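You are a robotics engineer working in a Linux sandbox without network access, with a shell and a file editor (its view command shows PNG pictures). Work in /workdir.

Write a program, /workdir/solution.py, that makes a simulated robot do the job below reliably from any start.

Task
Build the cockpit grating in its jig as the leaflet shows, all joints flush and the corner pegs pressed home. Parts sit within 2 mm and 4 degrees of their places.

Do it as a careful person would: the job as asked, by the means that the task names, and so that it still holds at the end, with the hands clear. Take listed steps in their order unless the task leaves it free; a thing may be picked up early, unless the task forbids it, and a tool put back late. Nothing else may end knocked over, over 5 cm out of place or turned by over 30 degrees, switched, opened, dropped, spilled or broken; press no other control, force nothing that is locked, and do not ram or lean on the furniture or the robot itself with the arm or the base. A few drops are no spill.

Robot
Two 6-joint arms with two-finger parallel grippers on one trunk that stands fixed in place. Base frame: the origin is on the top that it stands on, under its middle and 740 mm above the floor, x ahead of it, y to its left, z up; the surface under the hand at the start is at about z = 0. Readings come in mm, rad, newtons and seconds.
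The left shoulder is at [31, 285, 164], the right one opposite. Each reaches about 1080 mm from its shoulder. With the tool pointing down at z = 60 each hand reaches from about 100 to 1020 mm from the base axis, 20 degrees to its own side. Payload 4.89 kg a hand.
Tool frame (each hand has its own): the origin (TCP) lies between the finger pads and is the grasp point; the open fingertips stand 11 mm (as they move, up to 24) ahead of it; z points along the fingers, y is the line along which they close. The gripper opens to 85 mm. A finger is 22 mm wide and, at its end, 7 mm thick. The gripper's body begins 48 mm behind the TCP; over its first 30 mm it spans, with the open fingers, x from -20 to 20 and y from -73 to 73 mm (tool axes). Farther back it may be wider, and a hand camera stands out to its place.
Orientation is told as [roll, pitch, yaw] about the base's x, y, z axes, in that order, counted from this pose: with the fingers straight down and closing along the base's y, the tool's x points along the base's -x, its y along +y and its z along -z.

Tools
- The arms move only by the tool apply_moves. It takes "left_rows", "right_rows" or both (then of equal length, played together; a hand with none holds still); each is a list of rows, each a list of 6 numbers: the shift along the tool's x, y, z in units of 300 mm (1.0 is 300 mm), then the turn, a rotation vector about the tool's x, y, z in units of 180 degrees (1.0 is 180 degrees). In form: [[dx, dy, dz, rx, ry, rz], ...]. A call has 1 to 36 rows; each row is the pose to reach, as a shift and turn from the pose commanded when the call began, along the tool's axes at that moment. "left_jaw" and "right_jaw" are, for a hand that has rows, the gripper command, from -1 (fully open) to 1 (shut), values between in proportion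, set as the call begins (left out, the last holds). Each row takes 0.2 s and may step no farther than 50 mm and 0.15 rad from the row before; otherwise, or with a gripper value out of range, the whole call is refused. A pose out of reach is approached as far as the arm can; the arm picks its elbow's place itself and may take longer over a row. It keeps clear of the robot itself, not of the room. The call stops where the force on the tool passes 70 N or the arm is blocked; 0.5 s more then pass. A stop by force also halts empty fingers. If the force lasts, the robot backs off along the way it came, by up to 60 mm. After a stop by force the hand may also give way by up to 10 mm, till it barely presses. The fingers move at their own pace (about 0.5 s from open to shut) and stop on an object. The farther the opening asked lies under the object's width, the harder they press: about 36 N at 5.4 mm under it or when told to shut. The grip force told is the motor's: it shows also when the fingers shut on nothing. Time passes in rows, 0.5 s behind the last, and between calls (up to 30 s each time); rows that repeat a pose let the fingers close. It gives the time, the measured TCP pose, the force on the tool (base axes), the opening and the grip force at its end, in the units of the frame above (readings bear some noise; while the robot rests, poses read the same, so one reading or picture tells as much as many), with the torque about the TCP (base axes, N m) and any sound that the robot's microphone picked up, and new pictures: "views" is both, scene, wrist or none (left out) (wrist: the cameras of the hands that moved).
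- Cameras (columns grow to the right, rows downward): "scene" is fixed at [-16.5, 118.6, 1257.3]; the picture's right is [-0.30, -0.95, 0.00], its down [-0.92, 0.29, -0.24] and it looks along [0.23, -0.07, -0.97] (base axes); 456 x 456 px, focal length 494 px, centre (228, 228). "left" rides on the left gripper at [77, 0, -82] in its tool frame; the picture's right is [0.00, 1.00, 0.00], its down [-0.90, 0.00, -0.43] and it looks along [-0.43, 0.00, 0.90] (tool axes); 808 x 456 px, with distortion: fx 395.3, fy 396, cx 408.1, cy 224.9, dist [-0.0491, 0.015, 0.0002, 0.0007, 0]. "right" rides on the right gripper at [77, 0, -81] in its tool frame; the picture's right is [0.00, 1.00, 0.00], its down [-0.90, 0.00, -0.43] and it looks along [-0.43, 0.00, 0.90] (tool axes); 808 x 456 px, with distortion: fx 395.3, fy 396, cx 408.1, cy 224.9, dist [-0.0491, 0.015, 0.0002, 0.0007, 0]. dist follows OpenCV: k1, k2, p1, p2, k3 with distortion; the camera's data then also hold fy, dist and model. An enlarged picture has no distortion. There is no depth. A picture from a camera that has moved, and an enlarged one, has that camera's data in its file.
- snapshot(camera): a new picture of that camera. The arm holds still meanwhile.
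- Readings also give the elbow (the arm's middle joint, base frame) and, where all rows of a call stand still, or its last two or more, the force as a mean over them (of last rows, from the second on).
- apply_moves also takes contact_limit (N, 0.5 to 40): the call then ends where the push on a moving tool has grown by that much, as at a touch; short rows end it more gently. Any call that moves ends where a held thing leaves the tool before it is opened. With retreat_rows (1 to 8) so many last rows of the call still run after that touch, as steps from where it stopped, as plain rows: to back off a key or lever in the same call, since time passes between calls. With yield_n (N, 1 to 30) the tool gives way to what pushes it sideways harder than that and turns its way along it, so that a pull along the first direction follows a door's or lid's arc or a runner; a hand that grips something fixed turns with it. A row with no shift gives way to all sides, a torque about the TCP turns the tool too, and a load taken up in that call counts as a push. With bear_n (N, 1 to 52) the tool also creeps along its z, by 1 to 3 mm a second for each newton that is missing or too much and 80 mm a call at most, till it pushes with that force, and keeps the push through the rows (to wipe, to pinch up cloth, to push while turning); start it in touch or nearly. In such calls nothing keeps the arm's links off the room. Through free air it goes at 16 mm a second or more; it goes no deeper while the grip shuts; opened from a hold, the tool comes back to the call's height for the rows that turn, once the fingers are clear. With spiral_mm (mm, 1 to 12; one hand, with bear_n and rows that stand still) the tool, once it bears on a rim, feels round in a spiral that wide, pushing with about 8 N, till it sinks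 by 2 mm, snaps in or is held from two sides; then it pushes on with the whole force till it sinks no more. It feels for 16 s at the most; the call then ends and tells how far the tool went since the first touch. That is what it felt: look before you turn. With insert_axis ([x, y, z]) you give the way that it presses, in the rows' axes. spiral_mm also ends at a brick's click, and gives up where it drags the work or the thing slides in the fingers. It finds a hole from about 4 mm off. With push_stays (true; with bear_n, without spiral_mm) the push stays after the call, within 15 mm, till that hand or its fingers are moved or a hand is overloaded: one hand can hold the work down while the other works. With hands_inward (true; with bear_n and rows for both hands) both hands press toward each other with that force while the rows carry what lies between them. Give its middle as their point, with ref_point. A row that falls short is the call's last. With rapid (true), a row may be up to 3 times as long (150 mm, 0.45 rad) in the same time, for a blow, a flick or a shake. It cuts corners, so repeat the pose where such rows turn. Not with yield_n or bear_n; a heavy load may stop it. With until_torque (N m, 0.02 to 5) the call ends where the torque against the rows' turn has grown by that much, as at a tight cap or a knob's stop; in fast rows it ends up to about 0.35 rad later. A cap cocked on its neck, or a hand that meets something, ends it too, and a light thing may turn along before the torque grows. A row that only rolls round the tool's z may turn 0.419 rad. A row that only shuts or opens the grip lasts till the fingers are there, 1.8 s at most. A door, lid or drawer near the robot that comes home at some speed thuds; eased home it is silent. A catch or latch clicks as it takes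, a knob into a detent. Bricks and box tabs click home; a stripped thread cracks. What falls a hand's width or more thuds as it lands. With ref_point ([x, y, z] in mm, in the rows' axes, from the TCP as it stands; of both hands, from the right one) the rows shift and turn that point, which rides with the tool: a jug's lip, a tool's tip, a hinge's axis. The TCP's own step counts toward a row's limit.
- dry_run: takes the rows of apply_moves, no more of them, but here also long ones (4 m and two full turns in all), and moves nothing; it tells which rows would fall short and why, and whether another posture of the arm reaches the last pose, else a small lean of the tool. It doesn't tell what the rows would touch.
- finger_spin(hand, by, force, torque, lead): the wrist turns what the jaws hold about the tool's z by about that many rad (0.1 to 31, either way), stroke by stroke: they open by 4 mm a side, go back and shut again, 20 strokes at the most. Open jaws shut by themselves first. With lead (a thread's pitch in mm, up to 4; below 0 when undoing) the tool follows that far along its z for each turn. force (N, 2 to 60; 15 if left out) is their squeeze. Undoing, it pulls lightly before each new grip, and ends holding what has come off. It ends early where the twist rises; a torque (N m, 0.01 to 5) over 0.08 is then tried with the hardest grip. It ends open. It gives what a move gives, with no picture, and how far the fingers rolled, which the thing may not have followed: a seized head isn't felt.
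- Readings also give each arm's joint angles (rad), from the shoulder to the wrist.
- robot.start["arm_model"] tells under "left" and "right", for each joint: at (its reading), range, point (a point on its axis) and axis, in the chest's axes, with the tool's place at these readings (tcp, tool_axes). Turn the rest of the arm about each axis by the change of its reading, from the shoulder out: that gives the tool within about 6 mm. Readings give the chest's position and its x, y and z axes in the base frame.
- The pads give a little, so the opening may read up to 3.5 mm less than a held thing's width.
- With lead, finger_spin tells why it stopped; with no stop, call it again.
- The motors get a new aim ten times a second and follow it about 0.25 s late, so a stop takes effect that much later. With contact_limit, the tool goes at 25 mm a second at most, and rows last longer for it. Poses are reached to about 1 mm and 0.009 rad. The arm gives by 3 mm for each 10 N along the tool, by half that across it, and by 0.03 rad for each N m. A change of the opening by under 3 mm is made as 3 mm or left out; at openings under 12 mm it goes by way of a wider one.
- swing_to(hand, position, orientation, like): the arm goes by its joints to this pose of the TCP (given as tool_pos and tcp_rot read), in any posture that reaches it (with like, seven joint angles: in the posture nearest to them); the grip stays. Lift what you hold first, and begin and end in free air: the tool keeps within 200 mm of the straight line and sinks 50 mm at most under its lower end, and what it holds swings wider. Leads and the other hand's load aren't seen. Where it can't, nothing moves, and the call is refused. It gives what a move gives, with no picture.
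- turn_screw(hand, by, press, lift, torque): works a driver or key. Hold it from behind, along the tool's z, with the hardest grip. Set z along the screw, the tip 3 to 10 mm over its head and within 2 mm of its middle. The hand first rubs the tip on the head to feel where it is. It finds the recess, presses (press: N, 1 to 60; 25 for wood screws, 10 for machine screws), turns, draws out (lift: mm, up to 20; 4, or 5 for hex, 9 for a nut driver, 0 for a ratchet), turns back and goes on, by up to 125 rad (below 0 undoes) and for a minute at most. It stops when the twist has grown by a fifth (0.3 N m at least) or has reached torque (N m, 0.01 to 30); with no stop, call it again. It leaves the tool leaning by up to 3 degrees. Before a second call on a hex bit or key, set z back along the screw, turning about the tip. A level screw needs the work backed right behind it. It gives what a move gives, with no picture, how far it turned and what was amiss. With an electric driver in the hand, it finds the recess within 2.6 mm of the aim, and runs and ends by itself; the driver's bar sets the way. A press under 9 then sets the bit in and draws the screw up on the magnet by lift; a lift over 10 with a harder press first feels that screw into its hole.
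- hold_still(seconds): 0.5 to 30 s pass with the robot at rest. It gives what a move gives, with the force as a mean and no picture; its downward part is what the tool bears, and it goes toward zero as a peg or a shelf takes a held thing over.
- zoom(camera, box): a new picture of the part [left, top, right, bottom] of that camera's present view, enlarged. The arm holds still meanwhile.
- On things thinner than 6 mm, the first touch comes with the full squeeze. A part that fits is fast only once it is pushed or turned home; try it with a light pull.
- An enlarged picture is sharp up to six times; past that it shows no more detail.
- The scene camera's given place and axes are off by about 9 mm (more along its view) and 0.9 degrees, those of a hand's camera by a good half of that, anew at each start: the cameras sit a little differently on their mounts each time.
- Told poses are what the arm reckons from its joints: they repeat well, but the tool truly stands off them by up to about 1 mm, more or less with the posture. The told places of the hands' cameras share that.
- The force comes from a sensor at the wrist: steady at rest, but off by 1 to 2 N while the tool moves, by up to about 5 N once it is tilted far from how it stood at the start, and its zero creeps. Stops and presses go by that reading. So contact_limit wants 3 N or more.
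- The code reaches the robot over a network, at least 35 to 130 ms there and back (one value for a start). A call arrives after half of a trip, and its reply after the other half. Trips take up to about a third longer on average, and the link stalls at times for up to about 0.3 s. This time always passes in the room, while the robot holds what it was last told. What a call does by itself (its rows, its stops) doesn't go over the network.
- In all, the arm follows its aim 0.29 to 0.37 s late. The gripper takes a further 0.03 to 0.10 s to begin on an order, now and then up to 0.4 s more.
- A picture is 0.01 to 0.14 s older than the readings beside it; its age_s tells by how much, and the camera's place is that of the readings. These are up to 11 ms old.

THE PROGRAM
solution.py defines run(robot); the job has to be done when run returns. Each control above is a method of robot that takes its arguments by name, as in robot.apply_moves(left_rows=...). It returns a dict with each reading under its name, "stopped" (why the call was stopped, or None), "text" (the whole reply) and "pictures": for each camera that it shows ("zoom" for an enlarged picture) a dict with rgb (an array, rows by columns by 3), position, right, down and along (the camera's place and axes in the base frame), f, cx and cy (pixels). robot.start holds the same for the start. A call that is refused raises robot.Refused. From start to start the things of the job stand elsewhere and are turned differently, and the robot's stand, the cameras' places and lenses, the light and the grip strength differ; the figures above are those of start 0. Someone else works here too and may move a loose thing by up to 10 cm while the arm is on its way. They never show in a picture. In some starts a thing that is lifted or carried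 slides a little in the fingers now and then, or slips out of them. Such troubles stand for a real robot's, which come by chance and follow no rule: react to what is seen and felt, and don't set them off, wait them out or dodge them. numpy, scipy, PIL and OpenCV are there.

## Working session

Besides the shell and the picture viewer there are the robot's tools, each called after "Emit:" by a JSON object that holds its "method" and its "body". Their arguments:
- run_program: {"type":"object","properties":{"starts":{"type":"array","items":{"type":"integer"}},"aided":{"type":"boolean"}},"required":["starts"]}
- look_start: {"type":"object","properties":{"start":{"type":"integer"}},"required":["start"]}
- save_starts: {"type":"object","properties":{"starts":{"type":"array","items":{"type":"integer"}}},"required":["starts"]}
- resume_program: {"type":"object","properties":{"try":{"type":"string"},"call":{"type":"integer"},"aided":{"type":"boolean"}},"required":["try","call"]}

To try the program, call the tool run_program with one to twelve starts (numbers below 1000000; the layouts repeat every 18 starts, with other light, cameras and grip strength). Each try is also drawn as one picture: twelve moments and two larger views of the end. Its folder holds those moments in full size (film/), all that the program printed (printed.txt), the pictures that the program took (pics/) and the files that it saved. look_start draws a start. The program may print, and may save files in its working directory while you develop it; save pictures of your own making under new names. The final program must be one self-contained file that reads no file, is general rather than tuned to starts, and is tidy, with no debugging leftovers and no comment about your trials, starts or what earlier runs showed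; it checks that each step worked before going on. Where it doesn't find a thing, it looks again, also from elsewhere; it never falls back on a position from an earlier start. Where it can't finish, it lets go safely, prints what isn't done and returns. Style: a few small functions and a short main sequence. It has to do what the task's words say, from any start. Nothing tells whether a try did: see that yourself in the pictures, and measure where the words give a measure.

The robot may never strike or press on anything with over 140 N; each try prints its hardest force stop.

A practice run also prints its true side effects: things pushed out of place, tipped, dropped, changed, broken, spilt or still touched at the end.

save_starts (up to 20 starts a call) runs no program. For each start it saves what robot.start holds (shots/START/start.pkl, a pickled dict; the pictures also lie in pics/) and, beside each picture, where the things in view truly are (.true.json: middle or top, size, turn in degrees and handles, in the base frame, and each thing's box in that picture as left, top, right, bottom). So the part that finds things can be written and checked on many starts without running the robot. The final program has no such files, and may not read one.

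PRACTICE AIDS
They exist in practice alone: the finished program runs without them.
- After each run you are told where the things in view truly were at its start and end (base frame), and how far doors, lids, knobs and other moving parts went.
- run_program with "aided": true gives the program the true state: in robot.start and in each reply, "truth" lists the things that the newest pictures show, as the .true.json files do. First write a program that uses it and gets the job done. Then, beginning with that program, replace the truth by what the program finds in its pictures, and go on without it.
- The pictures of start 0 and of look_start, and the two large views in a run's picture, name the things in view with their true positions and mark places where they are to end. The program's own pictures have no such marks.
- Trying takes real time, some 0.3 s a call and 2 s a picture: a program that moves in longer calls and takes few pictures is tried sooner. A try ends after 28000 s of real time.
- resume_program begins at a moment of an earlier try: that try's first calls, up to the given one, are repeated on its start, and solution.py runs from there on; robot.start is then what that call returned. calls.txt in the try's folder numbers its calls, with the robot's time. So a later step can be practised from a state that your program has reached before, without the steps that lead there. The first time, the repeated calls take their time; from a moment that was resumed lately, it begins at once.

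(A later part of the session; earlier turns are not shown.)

```bash
cd /workdir && for s in 318 305 304 303; do echo == $s; sed -n '/^corner/,$p' runs/053_start$s/dbg.txt | grep -E '^(DROP|TROUBLE| examine| hints| nothing)' | sed 's/ \[.time.*//' | cut -c1-110 | tail -n $((s==303?42:14)); done
```

```text
== 318
 nothing at [450.4   6.9   0.    0.    0.  -80. ] 306
 nothing at [450.4   6.9   0.    0.    0.  -80. ] 307
 nothing at [ 40.   -4.5   0.    0.    0.  -90. ] 308
 nothing at [ 40.   -4.5   0.    0.    0.  -90. ] 309
 hints corner peg [626. 534.] [ 440. -318.] [708. 538.] [ 658. -349.] [637. 707.] [685. 719.]
 nothing at [ 440. -318.    0.    0.    0.    0.] 319
 examine 320 1 [ 440.3 -316.7    7.3   -0.5    0.    -0.1] 0.53 False
 examine 320 1 [ 660.2 -349.1   -0.6   -0.4    0.1    6.7] 0.47 False
 nothing at [ 440. -318.    0.    0.    0.    0.] 320
 nothing at [637.  706.8   0.    0.    0.   70. ] 325
 hints corner peg [699. 540.] [ 650. -370.] [626. 531.] [ 657. -351.] [ 656. -416.] [725. 527.]
 nothing at [ 650.1 -369.6    0.     0.     0.   -80. ] 336
 examine 339 1 [ 633.8 -675.4   27.8   -0.1   14.4  -12.7] 0.63 True
 nothing at [ 656.  -416.5    0.     0.     0.   -90. ] 339
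== 305
 nothing at [ 708.3 -556.     0.     0.     0.    10. ] 530
 nothing at [ 492. -358.    0.    0.    0.    0.] 531
 examine 532 1 [ 701.5 -548.2   15.7   -0.8   -1.8    8.7] 0.49 False
 nothing at [ 492. -521.    0.    0.    0.    0.] 532
 examine 534 1 [ 256.  -343.1   14.6    0.3   -3.3   67. ] 0.34 False
 nothing at [  45.7 -349.9    0.     0.     0.   -10. ] 534
 nothing at [  45.7 -349.9    0.     0.     0.   -10. ] 536
 hints corner peg [677. 336.] [ 492. -519.] [ 710. -556.] [ 492. -356.] [ 727. -558.] [ 506. -366.]
 examine 546 1 [ 700.7 -548.2   15.7   -0.8    0.3    7.8] 0.54 True
 nothing at [ 492. -519.    0.    0.    0.    0.] 546
 nothing at [ 710.2 -555.8    0.     0.     0.    10. ] 548
 nothing at [ 492. -356.    0.    0.    0.    0.] 549
 examine 550 1 [ 690.1 -796.4    9.7    0.    -3.   -83.5] 0.58 True
 nothing at [ 505.6 -366.4    0.     0.     0.   -70. ] 552
== 304
 nothing at [ 489.5 -211.     0.     0.     0.     0. ] 670
 nothing at [ 489.5 -211.     0.     0.     0.     0. ] 671
 nothing at [  84.8 -460.7    0.     0.     0.   -50. ] 672
 hints corner peg [ 490. -210.] [ 709. -405.] [669. 378.] [ 722. -517.] [677. 492.] [ 727. -407.]
 nothing at [ 490. -210.    0.    0.    0.    0.] 681
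 nothing at [ 490. -210.    0.    0.    0.    0.] 682
 examine 683 1 [ 689.9 -651.2    2.2    0.6   -0.9  -79.6] 0.59 False
 nothing at [ 709.4 -404.8    0.     0.     0.    10. ] 683
 nothing at [668.7 377.5   0.    0.    0.  -70. ] 685
 nothing at [ 721.9 -517.4    0.     0.     0.    80. ] 686
 nothing at [676.9 491.6   0.    0.    0.   60. ] 687
 examine 688 1 [ 689.6 -651.4    2.7    0.8   -2.5  -79.9] 0.65 True
 examine 688 1 [ 638.6 -156.8   31.     0.1    2.9   49. ] 0.52 True
 nothing at [ 727.2 -407.3    0.     0.     0.   -30. ] 688
== 303
 examine 753 1 [633.4 139.4  40.5  -0.1   1.3 -62.9] 0.53 True
 examine 753 1 [497.5 -71.7  13.2  -0.2  -2.7 -87.9] 0.75 True
TROUBLE the fingers find no room beside it 765
 examine 768 1 [630.3 115.6  22.1  -0.2   4.9  78.8] 0.68 True
 examine 768 1 [ 621.2 -132.8   33.7   -0.6   -0.6  -10.1] 0.37 False
 nothing at [395.4  -0.2  15.1   0.    0.   90. ] 768
 examine 771 1 [ 395.7 -234.5   -5.4   -0.    11.9  -92.6] 0.71 True
TROUBLE it is no longer where it was seen 774
 examine 777 1 [ 627.1 -158.    22.1   -0.2   -3.8   12.2] 0.43 False
 nothing at [ 395.7 -235.5    0.     0.     0.   -92.6] 777
 examine 779 1 [ 625.9 -136.7   35.7   -0.2   -3.9    9.7] 0.44 False
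 nothing at [ 395.7 -235.5    0.     0.     0.   -92.6] 779
 hints corner peg [ 393. -220.] [ 727. -541.] [ 491. -210.] [ 710. -404.] [ 86. 372.] [ 93. 363.]
 examine 781 1 [ 628.1 -133.9   23.9   -0.7   -5.1   12.5] 0.45 False
 nothing at [ 393.3 -219.6    0.     0.     0.   -70. ] 781
 examine 783 1 [ 623.9 -136.8   33.1    0.2   -4.1    7.8] 0.49 True
 nothing at [ 393.3 -219.6    0.     0.     0.   -70. ] 783
 examine 785 1 [ 711.5 -731.2   30.    -1.1    0.4   -0.4] 0.38 False
 nothing at [ 491. -210.    0.    0.    0.    0.] 787
 nothing at [ 491. -210.    0.    0.    0.    0.] 788
 examine 790 1 [229.3 298.7   1.3   0.3  -1.4 -56.8] 0.33 False
 nothing at [ 86.5 372.    0.    0.    0.  -70. ] 790
 nothing at [ 86.5 372.    0.    0.    0.  -70. ] 792
 examine 793 1 [201.7 298.3  34.8  -0.1   1.8 -57. ] 0.31 False
 nothing at [ 92.8 362.6   0.    0.    0.   30. ] 793
 nothing at [ 92.8 362.6   0.    0.    0.   30. ] 795
 hints corner peg [678. 488.] [ 707. -639.] [737. 497.] [ 711. -401.] [721. 674.] [ 492. -210.]
 examine 804 1 [724.9 506.   16.3  -0.5  -4.4 -37.4] 0.67 False
 nothing at [ 706.8 -639.1    0.     0.     0.    20. ] 806
 examine 807 1 [766.6 481.6  15.   -0.2  -0.1 -24.7] 0.58 False
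 nothing at [737.  497.4   0.    0.    0.  -20. ] 807
 examine 809 1 [ 691.4 -651.1    3.4   -0.3   -1.1  -79.8] 0.63 True
 nothing at [ 710.7 -400.8    0.     0.     0.    10. ] 809
 nothing at [ 491.5 -210.     0.     0.     0.     0. ] 811
 nothing at [ 491.5 -210.     0.     0.     0.     0. ] 812
 hints corner peg [678. 484.] [690. 650.] [ 706. -641.] [ 727. -436.] [ 718. -707.] [109. 880.]
 examine 821 1 [682.3 628.3   9.1   0.4   1.9 -93.3] 0.63 False
 examine 821 1 [724.5 665.9   9.9  -0.8  -5.7 -15.3] 0.56 True
 nothing at [677.5 483.5   0.    0.    0.  -90. ] 821
 nothing at [689.5 650.5   0.    0.    0.  -90. ] 824
 nothing at [ 706.4 -640.9    0.     0.     0.    10. ] 825
 nothing at [109.4 880.3   0.    0.    0.   20. ] 827
```

```bash
cd /workdir && wc -l src/*.py && cat mk.sh
```

```text
  147 src/a_head.py
  256 src/b_see.py
  173 src/c_arm.py
  210 src/d_set.py
   30 src/dev.py
  156 src/e_plan.py
  135 src/f_take.py
  143 src/g_job.py
   23 src/x_res.py
 1273 total
#!/bin/bash
# mk.sh [extra files]: solution.py = src/[a-m]_*.py + extras ; mk.sh -f : final (no #D lines, no extras)
cd /workdir
if [ "$1" = "-f" ]; then cat src/[a-m]_*.py | grep -v '#D$' > solution.py
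else cat src/[a-m]_*.py "$@" > solution.py; fi
python3 -m py_compile solution.py
```

```bash
cd /workdir && cat src/a_head.py src/b_see.py
```

```text
"""Builds the cockpit grating in its jig.

Poses are 4 x 4 matrices in mm. A hand's frame has its origin at the TCP, z up the fingers and
x away from the camera. A part's frame has its origin under its middle and x along it. The jig's
frame lies on the middle of its plate, with x along the long parts.
"""
from collections import namedtuple
from contextlib import suppress
from functools import partial
from itertools import chain, compress, dropwhile

import cv2
import numpy as np
from numpy.linalg import inv, norm
from scipy.optimize import least_squares
from scipy.spatial.transform import Rotation


class Trouble(Exception):
    """A step did not work, but may the next time."""


class Failure(Exception):
    """The job can't be finished."""


# ---------------------------------------------------------------- geometry

def frame(x=0.0, y=0.0, z=0.0, roll=0.0, pitch=0.0, yaw=0.0):
    pose = np.eye(4)
    pose[:3, :3] = Rotation.from_euler("xyz", [roll, pitch, yaw]).as_matrix()
    pose[:3, 3] = x, y, z
    return pose


def numbers(pose):
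    """The arguments of frame() that give this pose."""
    return np.r_[pose[:3, 3], Rotation.from_matrix(pose[:3, :3]).as_euler("xyz")]


ACROSS = np.pi / 2
FLIP = frame(yaw=np.pi)


def carry(pose, points):
    return np.asarray(points, float) @ pose[:3, :3].T + pose[:3, 3]


def above(pose, height):
    return frame(z=height) @ pose


def apart(one, other):
    """The distance between two poses, seen from above."""
    return norm((one - other)[:2, 3])


def overlap(one, other, along, across):
    """Whether a pose lies within these distances along and across another one, seen from above."""
    return (np.abs((inv(one) @ other)[:2, 3]) < [along, across]).all()


def gap(one, other):
    """About how far two poses differ, a turn counting as at 100 mm from their origins."""
    return norm((one - other)[:3] * [70, 70, 70, 1])


def box(x, y, length, width, low, high, chamfer=0.0):
    """The corners of a box whose top edges are chamfered."""
    return np.array([(x + a * (length / 2 - c), y + b * (width / 2 - c), z)
                     for z, c in ((low, 0), (high - chamfer, 0), (high, chamfer))
                     for a in (-1, 1) for b in (-1, 1)], float)


def long_shape(width):
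    teeth = [box(x, 0, 21.4, width, 10, 20, 0.8) for x in range(-100, 101, 40)]
    return [box(0, 0, 278, width, 0, 10)] + teeth


def short_shape(width):
    teeth = [box(x, 0, 21.4, width, 0, 10) for x in range(-60, 61, 40)]
    return [box(0, 0, 198, width, 10, 20)] + teeth


def peg_shape():
    turn = np.linspace(0, 2 * np.pi, 24, endpoint=False)
    return [np.array([(r * np.cos(a), r * np.sin(a), z)
                      for z, r in ((0, 4), (1, 5), (31, 5), (32, 4)) for a in turn])]


# ---------------------------------------------------------------- the kit

# roll: the quarter turns by which a part lies on the wrong face
Kind = namedtuple("Kind", "name colour length width height shape roll", defaults=[0])
LONG_RAIL = Kind("long frame rail", "mahogany", 278, 28, 20, long_shape(28))
LONG_BATTEN = Kind("long batten", "teak", 278, 18, 20, long_shape(18))
SHORT_RAIL = Kind("short frame rail", "mahogany", 198, 28, 20, short_shape(28))
SHORT_BATTEN = Kind("short batten", "teak", 198, 18, 20, short_shape(18))
ASH_BATTEN = Kind("ash batten", "ash", 198, 18, 20, short_shape(18))
PEG = Kind("corner peg", "ash", 10, 10, 32, peg_shape())
LYING_PEG = Kind(PEG.name, "ash", 32, 10, 10, [carry(frame(-16, 0, 5, pitch=ACROSS), *PEG.shape)], 1)
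# what shows from above of a peg in a cell of the grating, and the room in which it may lean
STUB = Kind(PEG.name, "ash", 9, 9, 10, [box(0, 0, 32, 32, -20, 10)])

PLATE_TOP, GRATING_TOP = 15.0, 35.0
JIG = Kind("jig", "white", 309, 229, 7,
           [box(a * 100, b * y, 18, size, 0, 6.7, 1.5) for a in (-1, 1) for b in (-1, 1)
            for y, size in ((20, 21.25), (60, 21.25), (105.6, 12.4))]
           + [box(a * 145.6, 0, 12.4, 198, 0, 7, 2) for a in (-1, 1)])

# log(red / green) and log(green / blue), counted from those of the mat
COLOURS = {"mat": (0.0, 0.0), "white": (0.32, -0.20), "ash": (0.41, 0.04),
           "teak": (0.69, 0.37), "mahogany": (0.86, -0.05)}

LEAFLET = ([(LONG_RAIL, frame(0, y)) for y in (-85, 85)]
           + [(LONG_BATTEN, frame(0, y)) for y in (-40, 0, 40)]
           + [(SHORT_RAIL, frame(x, yaw=ACROSS)) for x in (125, -125)]
           + [(SHORT_BATTEN, frame(x, yaw=ACROSS)) for x in (80, 0, -80)]
           + [(ASH_BATTEN, frame(x, yaw=ACROSS)) for x in (40, -40)]
           + [(PEG, frame(x, y, 2)) for x in (125, -125) for y in (-85, 85)])


def rolled(kind, quarters):
    """A kind as it lies after so many quarter turns about its length."""
    if quarters % 4 == 0 or kind is LYING_PEG:
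        return kind
    width, height = (kind.height, kind.width) if quarters % 2 else (kind.width, kind.height)
    turn = frame(z=height / 2, roll=quarters * np.pi / 2) @ frame(z=-kind.height / 2)
    return kind._replace(width=width, height=height, roll=(kind.roll + quarters) % 4,
                         shape=[carry(turn, corners) for corners in kind.shape])


def is_long(kind):
    return kind.length == LONG_RAIL.length


def is_short(kind):
    return kind.length == SHORT_RAIL.length


def is_peg(kind):
    return kind.name == PEG.name


def heights(kind, pose):
    """The heights of all corners of a part."""
    return carry(pose, np.concatenate(kind.shape))[:, 2]

# ---------------------------------------------------------------- seeing

class View:
    """One picture of a hand's camera, freed of distortion."""

    def __init__(self, arm, picture):
        self.arm, self.hand, self.opening = arm, arm.pose, arm.opening
        self.lens = np.array([[picture["f"], 0, picture["cx"]],
                              [0, picture.get("fy", picture["f"]), picture["cy"]], [0, 0, 1]])
        rgb = picture["rgb"].astype(np.float32)
        if "dist" in picture:
            rgb = cv2.undistort(rgb, self.lens, np.asarray(picture["dist"], float))
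        self.told = frame(*picture["position"])
        axes = np.c_[picture["right"], picture["down"], picture["along"]]
        self.told[:3, :3] = Rotation.from_matrix(axes).as_matrix()
        rgb = cv2.GaussianBlur(rgb, (0, 0), 0.6)
        self.light = rgb.mean(axis=2)
        self.tint = -np.diff(np.log(rgb + 4), axis=2)

    @property
    def camera(self):
        return self.told @ self.arm.mount_error

    def pixels(self, pose, points):
        seen = carry(inv(self.camera) @ pose, points) @ self.lens.T
        return seen[:, :2] / np.maximum(seen[:, 2:], 5)

    def cover(self, pose, shape):
        """The pixels that a shape at this pose covers."""
        mask = np.zeros(self.light.shape, np.uint8)
        for corners in shape:
            hull = cv2.convexHull(np.int32(np.round(self.pixels(pose, corners) * 16)))
            cv2.fillConvexPoly(mask, hull, 1, shift=4)
        return mask > 0

    def clear(self, colour):
        """The pixels that neither the fingers nor the built parts of a colour take up."""
        inner, tip = self.opening / 2 - 1.5, -reach_of_tips(self.opening)
        fingers = [box(0, side * (inner + thick / 2), wide, thick, tip + low, tip + high)
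                   for side in (-1, 1)
                   for wide, thick, low, high in ((25, 10, -1, 12), (25, 16, 8, 45), (34, 45, 40, 60))]
        built = [carry(self.arm.jig @ place, corners) for kind, place in self.arm.bench.built
                 if kind.colour == colour for corners in kind.shape]
        mask = cv2.dilate(np.uint8(self.cover(np.eye(4), built)), np.ones((7, 7))) == 0
        mask &= ~self.cover(self.hand, fingers)
        mask[:4] = mask[-4:] = mask[:, :4] = mask[:, -4:] = False
        return mask

    def likeness(self, colour):
        """1 where a pixel has this colour, falling to 0 at any other known one."""
        if colour == "dark":
            return 1 - self.light / np.percentile(self.light, 90)
        own = np.float32(COLOURS[colour])
        off = self.tint - self.arm.mat_tint - own
        others = [np.float32(c) - own for name, c in COLOURS.items() if name != colour]
        return np.clip(1 - np.max([off @ c / (c @ c) for c in others], axis=0), 0, 1)


def sample(image, pixels):
    grid = np.float32(pixels).reshape(len(pixels), -1, 2)
    return cv2.remap(np.float32(image), grid, None, cv2.INTER_LINEAR).reshape(pixels.shape[:-1])


def outline(view, shape, pose, clear):
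    """Points on the visible outline of a shape, and its outward normals in the picture."""
    points, normals = [np.zeros((0, 3))], [np.zeros((0, 2))]
    for corners in shape:
        pixels = view.pixels(pose, corners)
        ring = cv2.convexHull(np.float32(pixels), returnPoints=False).ravel()
        sides = pixels[np.roll(ring, -1)] - pixels[ring]
        counts = np.diff(np.round(np.cumsum(norm(sides, axis=1)) / 3.5), prepend=0)
        for a, b, along, count in zip(ring, np.roll(ring, -1), sides, np.int32(counts.clip(0, 80))):
            if count:
                share = (np.arange(count)[:, None] + 1) / (count + 1)
                points.append(corners[a] + share * (corners[b] - corners[a]))
                normals.append(np.tile([along[1], -along[0]] / norm(along), (count, 1)))
    points, normals = np.concatenate(points), np.concatenate(normals)
    if not len(points):
        return points, normals
    pixels = view.pixels(pose, points)
    keep = sample(clear, pixels) > 0.9
    keep &= sample(view.cover(pose, shape), pixels + 2.5 * normals) < 0.1
    return points[keep], normals[keep]


Edges = namedtuple("Edges", "points normals pixels found")


def find_edges(view, shape, pose, likeness, clear, reach, swell):
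    """Where the picture's likeness drops, within reach pixels of the shape's swollen outline."""
    points, normals = outline(view, shape, pose, clear)
    if not len(points):
        return Edges(points, normals, normals, np.zeros(0, bool))
    pixels, span = view.pixels(pose, points) + swell * normals, max(6, int(reach))
    steps = np.arange(-4 * reach - 2 * span, 4 * reach + 2 * span + 1) / 4
    line = pixels[:, None] + steps[None, :, None] * normals[:, None]
    beside = normals[:, None, ::-1] * [1, -1]
    total = np.cumsum(np.mean([sample(likeness, line + k * beside) for k in (-1, 0, 1)], 0), 1)
    drop = (2 * total[:, span:-span] - total[:, :-2 * span] - total[:, 2 * span:]) / span
    steps = steps[span:-span] + 1 / 8
    drop *= sample(clear, line)[:, span:-span]
    best = np.argmax(drop * (1 - 0.3 * np.abs(steps) / reach), axis=1)
    peak = drop[np.arange(len(best)), best]
    weight = np.clip(drop - 0.5 * peak[:, None], 0, None) + 1e-9
    weight *= np.abs(steps - steps[best, None]) <= span / 4
    shift = weight @ steps / weight.sum(axis=1)
    found = (peak > 0.1) & (np.abs(shift) <= reach)
    return Edges(points, normals, pixels + shift[:, None] * normals, found)


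def misfit(view, pose, edges):
    """How far the found edges lie from the outline, in pixels."""
    off = ((view.pixels(pose, edges.points) - edges.pixels) * edges.normals).sum(axis=1)
    return np.where(edges.found, off, 0)


Fit = namedtuple("Fit", "kind pose points errors")


def fit(views, kind, pose, spread, reaches, colour=None):
    """Moves a pose, by about the spread, till the kind's outline lies on the pictures' edges.
    The errors tell how many pixels each point of the outline stays from an edge."""
    maps = [(view.likeness(colour or kind.colour), view.clear(kind.colour)) for view in views]
    change = np.zeros(7)  # in units of the spread, then the outline's swell in pixels

    def moved(c):
        return pose @ frame(*c[:6] * spread)

    def off(c):
        return np.concatenate([misfit(view, moved(c), edge) + c[6] * edge.found
                               for view, edge in zip(views, edges)])

    for reach in reaches:
        edges = [find_edges(view, kind.shape, moved(change), *pair, reach, change[6])
                 for view, pair in zip(views, maps)]
        slope = np.array([off(change + 0.01 * d) - off(change) for d in np.eye(7)]).T / 0.01
        for scale in (reach, reach / 3, reach / 5, reach / 5):
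            error = off(change)
            weighted = slope.T * 2 / (1 + (error / scale) ** 2)
            change -= np.linalg.solve(weighted @ slope + np.eye(7), weighted @ error + change)
    points, _, _, found = (np.concatenate(column) for column in zip(*edges))
    return Fit(kind, moved(change), points, np.where(found, np.abs(off(change)), np.inf))


def quality(match):
    """About the share of a fit's outline that lies right on edges."""
    return np.exp(-match.errors ** 2 / 2).sum() / (len(match.errors) + 5)


def agrees(match):
    """Whether both sides of a fit's outline lie on edges, and what is in view of its ends."""
    x, y, on_edge = *match.points[:, :2].T, match.errors < 2.2
    at_end = np.abs(x) > match.kind.length / 2 - 0.01 - (match.kind is LYING_PEG)
    ends = [on_edge[at_end & (x * sign > 0)] for sign in (-1, 1)]
    sides = [on_edge[~at_end & (y * sign > 0)] for sign in (-1, 1)]
    return (all(len(end) < 2 or end.mean() >= 0.4 for end in ends)
            and all(len(side) > 2 and side.mean() > 0.5 for side in sides))


def plan_view(views, colour, corner, size, cell):
    """A map of a colour in the plane z = 0 of the pose corner, from the steepest view of each
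    cell; rows run along y. Cells that no view shows are NaN."""
    plan, steepest = np.full(size[::-1], np.nan, np.float32), np.zeros(size[::-1])
    x, y = np.meshgrid(np.arange(size[0]) * cell, np.arange(size[1]) * cell)
    cells = np.c_[x.ravel(), y.ravel(), np.zeros(x.size)]
    for view in views:
        pixels = view.pixels(corner, cells).reshape(*x.shape, 2)
        eye = (inv(corner) @ view.camera)[:3, 3]
        steep = eye[2] / np.hypot(np.hypot(x - eye[0], y - eye[1]), eye[2])
        better = (sample(view.clear(colour), pixels) > 0.9) & (steep > np.maximum(steepest, 0.6))
        plan[better] = sample(view.likeness(colour), pixels)[better]
        steepest[better] = steep[better]
    return plan


def search(views, kind, centre, half):
    """Likely poses of things of a kind, level with a centre and within half (x, y) of it."""
    cell = 1.0 if is_peg(kind) else 2.0
    corner = frame(*centre[:3, 3] + [-half[0], -half[1], kind.height / 2])
    size = int(2 * half[0] / cell), int(2 * half[1] / cell)
    plan = plan_view(views, kind.colour, corner, size, cell)
    mask, unseen = np.uint8(plan > 0.5), np.isnan(plan)
    patches = mask | unseen & cv2.dilate(mask, np.ones((21, 21)))
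    found = []
    for left, top, wide, high, area in cv2.connectedComponentsWithStats(patches)[2][1:]:
        if area * cell ** 2 > 0.4 * kind.length * kind.width:
            found += bars(np.float32(np.dstack([mask, ~unseen])), kind, cell,
                          np.array([left + wide / 2, top + high / 2]), np.hypot(wide, high))
    poses = []
    for _, place, yaw in sorted(found, key=lambda bar: -bar[0]):
        pose = corner @ frame(*place * cell, -kind.height / 2, yaw=yaw)
        if not any(overlap(other, pose, kind.length / 2, kind.width) for other in poses):
            poses.append(pose)
    return [pose for pose in poses if pose[0, 3] < views[0].arm.bench.foot(pose[1, 3], 5) + 15]


def bars(maps, kind, cell, middle, extent):
    """Rectangles of a kind's size that a colour fills, where it is seen, and does not run past:
    their score, place and yaw. The maps tell where the colour is, and what is seen."""
    def mean(image, length, width):
        return cv2.blur(image, (int(length / cell) | 1, int(width / cell) | 1))

    margin = 3 + kind.height / 5
    core = min(kind.width, kind.height)  # it may lie on its side
    side = int(extent + 4 * margin / cell)
    ends, beyond, sides = (int((size + margin + 2) / cell)
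                           for size in (kind.length / 2, kind.length / 2 + kind.width, kind.width / 2))
    for yaw in np.radians(np.arange(-90, 90, 10 if is_peg(kind) else 2)):
        turn = frame(yaw=yaw)[:2, :2]
        warp = np.c_[turn, middle - turn @ [side / 2, side / 2]]
        mask, seen = cv2.split(cv2.warpAffine(maps, warp, (side, side),
                                              flags=cv2.WARP_INVERSE_MAP | cv2.INTER_LINEAR))
        across, along = mean(mask, 5, core), mean(mask, kind.length, 5)
        seen = np.maximum(mean(seen, kind.length, core), 0.5)
        near, far = (np.array([np.roll(across, way * step, 1) for way in (-1, 1)])
                     for step in (ends, beyond))  # another part may lie across an end
        score = (mean(mask, kind.length, core) / seen - 0.1 * (1 - seen)
                 - 0.15 * near.sum(axis=0) - 0.35 * np.minimum(near, far).max(axis=0)
                 - 0.3 * (np.roll(along, sides, 0) + np.roll(along, -sides, 0)))
        if score.max() > 0.58:
            score = mean(score, 5, 5)
            peaks = (score > 0.56) & (score == cv2.dilate(score, np.ones((9, 9))))
            for row, column in np.argwhere(peaks):
                yield score[row, column], warp @ [column, row, 1], yaw


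ANYHOW = np.array([6, 6, 8, 0.1, 0.08, 0.06])


def identify(views, kind, guess):
    """The best fit of a part near a guess, on whichever of its faces it lies."""
    matches = [fit(views, rolled(kind, quarters), guess, ANYHOW, (12, 8, 4, 2))
               for quarters in range(1 if kind is LYING_PEG else 4)]
    return max(matches, key=lambda match: quality(match) - 0.03 * bool(match.kind.roll))


def likely(views, kind):
    """The few poses on the whole bench at which a thing of a kind most likely lies."""
    def rating(guess):
        nearest = sorted(views, key=lambda view: apart(view.camera, guess))[:3]
        return max(quality(identify([view], kind, guess)) for view in nearest)

    return sorted(search(views, kind, frame(380), (350, 890)), key=rating, reverse=True)[:6]


def plates(views):
    """The poses of white patches of the jig's size, with x toward the robot's left."""
    corner = frame(100, -800, PLATE_TOP)
    white = np.uint8(plan_view(views, JIG.colour, corner, (260, 800), 2) > 0.5)
    for step, size in ((cv2.MORPH_CLOSE, 5), (cv2.MORPH_OPEN, 21)):
        white = cv2.morphologyEx(white, step, np.ones((size, size)))
    for patch in cv2.findContours(white, cv2.RETR_EXTERNAL, cv2.CHAIN_APPROX_SIMPLE)[0]:
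        (x, y), (one, other), angle = cv2.minAreaRect(2 * patch)
        if np.abs(np.sort([one, other]) - [JIG.width, JIG.length]).max() < 40:
            yield corner @ frame(x, y, yaw=np.radians((angle + 90 * (one < other)) % 180))
```

```bash
cd /workdir && cat src/c_arm.py src/d_set.py
```

```text
# ---------------------------------------------------------------- moving

DOWN = 0.44  # the hand's pitch at which its camera looks straight down
TCP = np.zeros(3)
CAMERA = np.array([-77.0, 0.0, 82.0])
WRIST_OFFSET = 133.0  # how far the wrist stands beside the plane of the arm
NEAREST, FARTHEST = 270.0, 880.0  # from its own base that an upright hand can work
ROOMY = 480.0  # the x up to which a raised hand is clear of the leaflet
WIDE = 85.0


def reach_of_tips(opening):
    """How far the fingertips stand ahead of the TCP."""
    return float(np.interp(opening, [0, 20, 30, 40, 60, 85], [24.1, 24.1, 23.6, 22.6, 19, 10.8]))


def camera_at(x, y, z, pitch=DOWN, yaw=0.0):
    """The pose of a hand whose camera is at this place."""
    return frame(x, y, z, 0, pitch, yaw) @ frame(*-CAMERA)


class Arm:
    def __init__(self, bench, robot, name):
        self.bench, self.robot, self.name = bench, robot, name
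        self.base = np.array(robot.start["arm_model"][name]["point"][0][:2])
        self.side = np.sign(self.base[1])
        self.read(robot.start)
        self.aim, self.parking = self.pose, frame(-230, self.side * 780, 480, yaw=self.side)
        self.mount_error, self.mat_tint, self.jig, self.plan = np.eye(4), None, None, None
        self.text = ''  #D

    def read(self, reply):
        self.pose = frame(*reply[self.name + "_tool_pos"], *reply[self.name + "_tcp_rot"])
        self.opening = reply[self.name + "_grip_width"]
        self.force = np.array(reply[self.name + "_contact_force"])  #D

    def unwound(self, pose):
        """A pose's numbers, with the yaw counted within the range of the wrist."""
        *rest, yaw = numbers(pose)
        x, y = pose[:2, 3] - self.base
        heading = np.arctan2(y, x) + self.side * np.arcsin(min(1, WRIST_OFFSET / np.hypot(x, y)))
        return np.r_[rest, heading + (yaw - heading + np.pi) % (2 * np.pi) - np.pi]

    def path(self, goals, pivot, step, turn):
        """Poses a row apart, from the present aim through the goals. The pivot, a point in the
        hand's frame, goes straight."""
        knots = [np.r_[carry(pose, pivot), self.unwound(pose)[3:]] for pose in (self.aim, *goals)]
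        poses = []
        for here, goal in zip(knots, knots[1:]):
            count = int(max(norm((goal - here)[:3]) / step, norm((goal - here)[3:]) / turn)) + 1
            poses += [frame(*p) @ inv(frame(*pivot)) for p in np.linspace(here, goal, count + 1)[1:]]
        return poses

    def rows(self, poses):
        """The poses as rows: shifts and turns from the present aim, along the tool's axes."""
        rows = [np.zeros(6)]
        for step in inv(self.aim) @ poses:
            turn = Rotation.from_matrix(step[:3, :3]).as_rotvec() / np.pi
            if norm(turn - rows[-1][3:]) > 1:  # past half a turn
                turn *= 1 - 2 / norm(turn)
            rows.append(np.r_[step[:3, 3] / 300, turn])
        return {self.name + "_rows": (np.array(rows[1:]) * [-1, 1, -1, -1, 1, -1]).tolist()}

    def reaches(self, *goals, pivot=TCP):
        """Whether the arm could go through these goals."""
        try:
            reply = self.robot.dry_run(**self.rows(self.path(goals, pivot, 400, 0.8)))
        except self.robot.Refused as refusal:
            P("refused", refusal)  #D
            return False
        if "every row is in reach" not in reply["text"]: P("  dry", self.name, reply["text"][27:150])  #D
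        return "every row is in reach" in reply["text"]

    def play(self, poses, **options):
        """One call of rows. Gives why it was stopped, or None."""
        try:
            reply = self.robot.apply_moves(**self.rows(poses), **options)
        except self.robot.Refused as refusal:
            raise Trouble(f"a move was refused: {refusal}") from refusal
        self.read(reply)
        self.text = reply["text"]  #D
        if "leant" in self.text: P("TROUBLE LEANT", self.pose, [l for l in self.text.split("\n") if "leant" in l])  #D
        if reply["stopped"] and "limit" not in str(options) and "spiral_mm" not in options: P("TROUBLE STOP", self.pose, list(options), reply["stopped"][:80])  #D
        elif "stops so far" in self.text and not hasattr(self.bench, "st"): self.bench.st = P("TROUBLE FORCE", self.pose, list(options), reply["stopped"])  #D
        lag = numbers(inv(poses[-1]) @ self.pose)
        self.aim = poses[-1] @ frame(*lag / 4) if norm(lag) < 2.5 else self.pose
        if reply["stopped"]:
            self.aim = self.pose
        return reply["stopped"]

    def go(self, *goals, pivot=TCP, step=45, opening=None):
        """Goes through the goals in free air, and sets the fingers as it begins."""
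        goals = goals or [self.aim]
        jaw = {} if opening is None else {self.name + "_jaw": max(-1.0, 1 - opening / 42.6)}
        poses, setbacks = list(goals), 0
        while poses:
            poses = self.path(poses, pivot, step, 0.11)
            leg, poses = poses[:24], poses[24:]
            stopped = self.play(leg if poses else leg + leg[-1:] * 2, **jaw)
            misses = [gap(self.pose, pose) for pose in leg]
            if stopped or misses[-1] > 5:
                if stopped or misses[-1] > 20 or "leant" in self.text: P(" held", self.pose, leg[-1], [l[:150] for l in self.text.split("\n") if not l.startswith(("left_", "right_", "time", "chest"))])  #D
                setbacks += 1  # the arm may lag behind, or fall short of a row on the way
                poses = (leg[np.argmin(misses) + 1:] or leg[-1:]) + poses
            if stopped or setbacks > 6:
                raise Trouble(f"the {self.name} arm was held up: {stopped or 'out of reach'}")

    def trim(self, goal):
        """Goes to a goal as closely as the arm's steps allow."""
        self.go(goal)
        for _ in range(3):
            off = self.unwound(goal) - self.unwound(self.pose)
            off *= np.abs(off) > [0.6, 0.6, 0.7, 0.006, 0.006, 0.005]
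            if not off.any():
                break
            self.go(frame(*numbers(self.aim) + off))

    def sink(self, depth, force=5.5):
        """Goes straight down till it touches. Gives whether it did."""
        poses = self.path([above(self.aim, -depth)], TCP, max(4, depth / 30), 0.11)
        return bool(self.play(poses + poses[-1:] * 2, contact_limit=force))

    def lower(self, goal, halt=0):
        """Goes over a goal and down to it, or till it touches. On the way it may halt, so high
        above the goal, and trim its course."""
        self.go(above(goal, self.aim[2, 3] - goal[2, 3]))
        if halt and not self.sink(self.pose[2, 3] - goal[2, 3] - halt):
            self.trim(above(goal, halt))
        self.sink(self.pose[2, 3] - goal[2, 3])

    def bear(self, force, rows=10, **options):
        """Presses straight down with this force."""
        down = self.aim[2, :3] * [1, -1, 1]
        return self.play([self.aim] * rows, bear_n=force, insert_axis=down.tolist(), **options)

    def way_to(self, goal):
        """Goals that take the empty hand up, between its base and the leaflet, to a goal."""
        ends = [self.unwound(frame(min(0, ROOMY - pose[0, 3]), 0, max(0, 200 - pose[2, 3])) @ pose)
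                for pose in (self.aim, goal)]
        knots = np.linspace(*ends, 2 + int(apart(self.aim, goal) / 150))
        for knot in knots[1:-1]:
            room = (NEAREST + 60) ** 2 - (knot[1] - self.base[1]) ** 2
            knot[0] = max(knot[0], self.base[0] + np.sqrt(room)) if room > 0 else knot[0]
        return [frame(*knot) for knot in knots] + [goal]

    def travel(self, goal, opening=WIDE):
        """Takes the empty hand to a goal. The fingers move only once they are clear of things."""
        if self.pose[2, 3] < 100:
            self.go(above(self.aim, 100 - self.pose[2, 3]))
        self.go(*self.way_to(goal), opening=opening)

    def parked(self):
        return apart(self.aim, self.parking) < 10

    def park(self):
        if not self.parked():
            self.travel(self.parking)

    def suits(self, pose):
        return NEAREST < norm(self.base - pose[:2, 3]) < FARTHEST

    def look(self):
        return View(self, self.robot.snapshot(camera=self.name)["pictures"][self.name])

    def look_from(self, poses):
        """A view from the first of these poses that is in reach and has room."""
        for pose in poses:
            if self.bench.has_room(pose, 30) and self.reaches(*self.way_to(pose)):
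                self.travel(pose)
                return self.look()
        raise Trouble(f"the {self.name} hand can't get there to look")


# ---------------------------------------------------------------- getting to know the bench

LANES = np.arange(-900, 900, 5)  # the y of the strips in which the bench is mapped


class Bench:
    """The two arms, the latest pictures of the whole bench, and what is built so far."""

    def __init__(self, robot):
        self.arms = [Arm(self, robot, name) for name in ("left", "right")]
        self.built, self.views, self.surveys = [], [], 0
        self.hints, self.last_seen, self.tried = {}, [], []
        self.backdrop, self.wall = np.full(LANES.shape, np.inf), np.inf

    def other(self, arm):
        return self.arms[arm is self.arms[0]]

    def use(self, arm):
        """Gives an arm the bench to itself."""
        self.other(arm).park()
        return arm

    def map_backdrop(self):
        """Finds where big things begin behind the jig: the leaflet, and in most lanes the wall."""
        x = self.arms[0].jig[0, 3] + 140
        bare = np.fmax.reduce([mat_map([view], x, 400) for view in self.views])
        big = cv2.morphologyEx(np.uint8(bare < 0.5), cv2.MORPH_OPEN, np.ones((11, 11)))
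        self.backdrop = x + 5 * np.argmax(np.c_[big, np.ones(len(LANES))], axis=1)
        self.wall = np.percentile(self.backdrop, 75)

    def foot(self, y, reach):
        """The least x at which the backdrop begins within a reach of this y."""
        return self.backdrop[np.abs(LANES - y) <= reach].min(initial=np.inf)

    def has_room(self, hand, margin=0):
        """Whether a hand and its wrist are clear of the wall, and of the leaflet that leans back."""
        balls = carry(hand, [(0, 0, -15), (0, 0, 50), CAMERA, (0, 0, 160), (0, 0, 270)])
        return all(x + radius < self.wall
                   and (z - radius > 270 or x + radius < self.foot(y, radius) + z / 2)
                   for (x, y, z), radius in zip(balls, np.array([18, 52, 38, 58, 65]) + margin))

    def survey(self):
        """Takes new pictures of the whole bench, from other places than the last time."""
        inward, lean = [(0, 0), (170, 0.1), (80, -0.08)][self.surveys % 3]
        self.views, self.hints, self.surveys = [], {}, self.surveys + 1
        for arm in self.arms:
            self.use(arm)
            views = [arm.look_from(camera_at(x + out, arm.side * (y - inward), 430, pitch + lean)
                                   for out in (0, 50, 100))
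                     for x, y, pitch in ((450, 200, 0.15), (290, 200, DOWN),
                                         (290, 600, DOWN), (450, 600, 0.15))]
            arm.mat_tint = mat_tint(views)
            self.views += views

    def spots(self, kind):
        """Where to look for a part of a kind: first where the last survey shows one."""
        for again in (False, True, True):
            if again:
                self.survey()
            if kind.name not in self.hints:
                self.hints[kind.name] = likely(self.views, kind)
            P(" hints", kind.name, *[h[:2, 3].round() for h in self.hints[kind.name]])  #D
            while self.hints.get(kind.name):
                yield self.hints[kind.name].pop(0)


def mat_map(views, x, length):
    """How like the bare mat each of the lanes looks, at every 5 mm from an x on."""
    return plan_view(views, "mat", frame(x, LANES[0]), (length // 5, len(LANES)), 5)


def mat_tint(views):
    """The commonest tint among the greenish ones."""
    tints = np.concatenate([view.tint[::4, ::4][view.light[::4, ::4] > 40] for view in views])
    return np.median(tints[(tints[:, 0] < np.percentile(tints[:, 0], 40)) & (tints[:, 1] > 0)], 0)


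def sight_jig(arm, guess, height):
    """Views of the jig from all round, each with the jig's pose as that view has it."""
    x, y = guess[:2, 3]
    spread = np.array([5, 5, 5, 0.01, 0.01, 0.02])
    for yaw, pitch, back, z in ((0, DOWN, -30, 340), (1.57, 0.1, 100, 260), (0, -0.3, 210, 200),
                                (-1.57, 0.1, 100, 260)):
        view = arm.look_from(camera_at(x - back * np.cos(a), y - back * np.sin(a), z + height, pitch, a)
                             for a in yaw - np.sign(yaw or arm.side) * np.array([0, 0.4, 0.8]))
        best = max((fit([view], JIG, frame(dx, dy) @ guess, spread, (14, 10, 6, 3, 2, 2), "dark")
                    for dx in (0, -10, 10) for dy in (0, -10, 10)), key=quality)
        P("  jig", quality(best), len(best.errors), inv(guess) @ best.pose)  #D
        if quality(best) > 0.55 and len(best.errors) > 80:
            yield view, best.pose


def calibrate(arm, sights):
    """Finds the jig, and how the camera truly sits on the hand. Gives whether the views agree."""
    def poses(v):
        return frame(*v[:6]), frame(*v[6:9], yaw=v[9])

    def disagreement(v):
        error, jig = poses(v)
        offs = [numbers(inv(jig) @ view.told @ error @ inv(view.camera) @ pose)
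                for view, pose in sights]
        return np.r_[(np.array(offs) * [1, 1, 1, 150, 150, 300]).ravel(), v[8] - PLATE_TOP]

    result = least_squares(disagreement, np.r_[np.zeros(6), numbers(sights[0][1])[[0, 1, 2, 5]]])
    P('cal', arm.name, len(sights), result.x[:3].round(1), result.x[6:].round(2), np.abs(result.fun).max().round(2))  #D
    if np.abs(result.fun).max() < 1.5:
        arm.mount_error, arm.jig = poses(result.x)
    return arm.jig is not None


def find_jig(bench, arm):
    """Lets an arm learn where the jig stands."""
    for height in (0, 40, 20):
        for guess in plates(bench.views):
            P(" plate", guess)  #D
            sights = list(sight_jig(bench.use(arm), guess, height))
            if len(sights) >= 3 and calibrate(arm, sights):
                return
        bench.survey()
    raise Failure("the jig is not to be found")


# ---------------------------------------------------------------- finding a part

ON_THE_MAT = np.array([4, 4, 1.5, 0, 0, 0.06])
FROM_ABOVE = [(0, lean) for lean in (0, 0.15, -0.15, 0.3, -0.3, 0.45, -0.45, 0.6)]

Sight = namedtuple("Sight", "view kind pose")


def look_at(arm, spot, leans, distance):
    """A view of a spot from the first of these leans (about x and y) that the arm reaches."""
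    return arm.look_from(frame(*spot[:2, 3], 0, *lean) @ camera_at(15, 0, distance)
                         for lean in leans)


def on_the_mat(pose):
    return pose[2, 3] == 0


def settled(match):
    """A fit's pose without its roll, and exactly on the mat where it lies there."""
    middle = frame(z=match.kind.height / 2)
    x, y, z, _, pitch, yaw = numbers(match.pose @ middle)
    if heights(match.kind, match.pose).max() < match.kind.height + 6:
        return frame(x, y, yaw=yaw)
    return frame(x, y, z, 0, pitch, yaw) @ inv(middle)


def astray(arm, kind, pose):
    """Whether a part that is not built in is a bar on the jig."""
    return not is_peg(kind) and overlap(arm.jig, pose, JIG.length / 2, JIG.width / 2)


def confirm(top, kind, guesses):
    """Looks at what a view from above has shown from its side, which tells on which face it lies
    and how high. Gives the sight of it, or None if it is no part of this kind."""
    arm, first = top.arm, guesses[0]
    axis = np.array([1, 0]) if is_peg(kind) else first[:2, 0]
    away = np.sign((first - arm.jig)[:2, 3] @ [axis[1], -axis[0]])  # lest the jig hide it
    side = look_at(arm, first, [0.55 * way * axis + [0, lean] for lean in (0, 0.2, -0.2, 0.4, -0.4)
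                                for way in (away, -away)], 350)
    best = max((identify([top, side], kind, guess) for guess in guesses), key=quality)
    P(" examine", top.no, best.kind.roll, best.pose, quality(best), agrees(best))  #D
    pose = settled(best)
    afloat = not on_the_mat(pose) and heights(best.kind, pose).max() < PLATE_TOP + 8
    sure = (quality(best) > 0.5 if astray(arm, kind, pose)
            else agrees(best) and quality(best) > (0.68 if is_peg(kind) else 0.62))
    return Sight(top, best.kind, pose) if sure and not afloat else None


def examine(arm, kind, spot):
    """Finds the part of a kind that lies nearest to a spot, or before all one on the jig."""
    top = look_at(arm, spot, FROM_ABOVE, 400)
    guesses = [pose for z in (0, 18, GRATING_TOP)
               for pose in search([top], kind, frame(*spot[:2, 3], z), (260, 260))]
    guesses.sort(key=lambda pose: apart(pose, spot) - 1000 * astray(arm, kind, pose)
                 + 100 * sum(apart(pose, grip) < 25 for grip in arm.bench.tried))
    for _ in range(2):
        guesses = list(dropwhile(lambda pose: quality(identify([top], kind, pose)) < 0.56, guesses))
        same = [overlap(guesses[0], pose, kind.length / 2 + 20, 30) for pose in guesses]
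        if guesses and (sight := confirm(top, kind, list(compress(guesses, same)))):
            return sight
        guesses = list(compress(guesses, np.logical_not(same)))
    P(" nothing at", spot, top.no)  #D
    raise Trouble("nothing like it lies there")


def locate(bench, kind):
    """Finds a part of a kind: where one was last seen, if so, or else anywhere on the bench."""
    for spot in chain(bench.last_seen, bench.spots(kind)):
        for arm in sorted(bench.arms, key=lambda arm: norm(arm.base - spot[:2, 3])):
            with suppress(Trouble):
                sight = examine(bench.use(arm), kind, spot)
                bench.last_seen = [sight.pose]
                return sight
    raise Failure(f"no further {kind.name} is to be seen")


def on_the_grating(bench):
    """The sights of pegs that have fallen on the grating, or stand in its cells."""
    arm = bench.use(min(bench.arms, key=lambda arm: norm(arm.base - arm.jig[:2, 3])))
    views = [look_at(arm, arm.jig @ frame(x), FROM_ABOVE, 280) for x in (-80, 0, 80)]
    P(" stubs", views[0].no, *[p[:2, 3].round() for p in search(views, STUB, frame(*arm.jig[:2, 3], GRATING_TOP), (115, 155))])  #D
    return [Sight(views[1], STUB, frame(*pose[:3, 3]))
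            for pose in search(views, STUB, frame(*arm.jig[:2, 3], GRATING_TOP), (115, 155))
            if overlap(arm.jig, pose, LONG_RAIL.length / 2, SHORT_RAIL.length / 2 - 2)
            and sum(apart(pose, grip) < 10 for grip in bench.tried) < 3]
```

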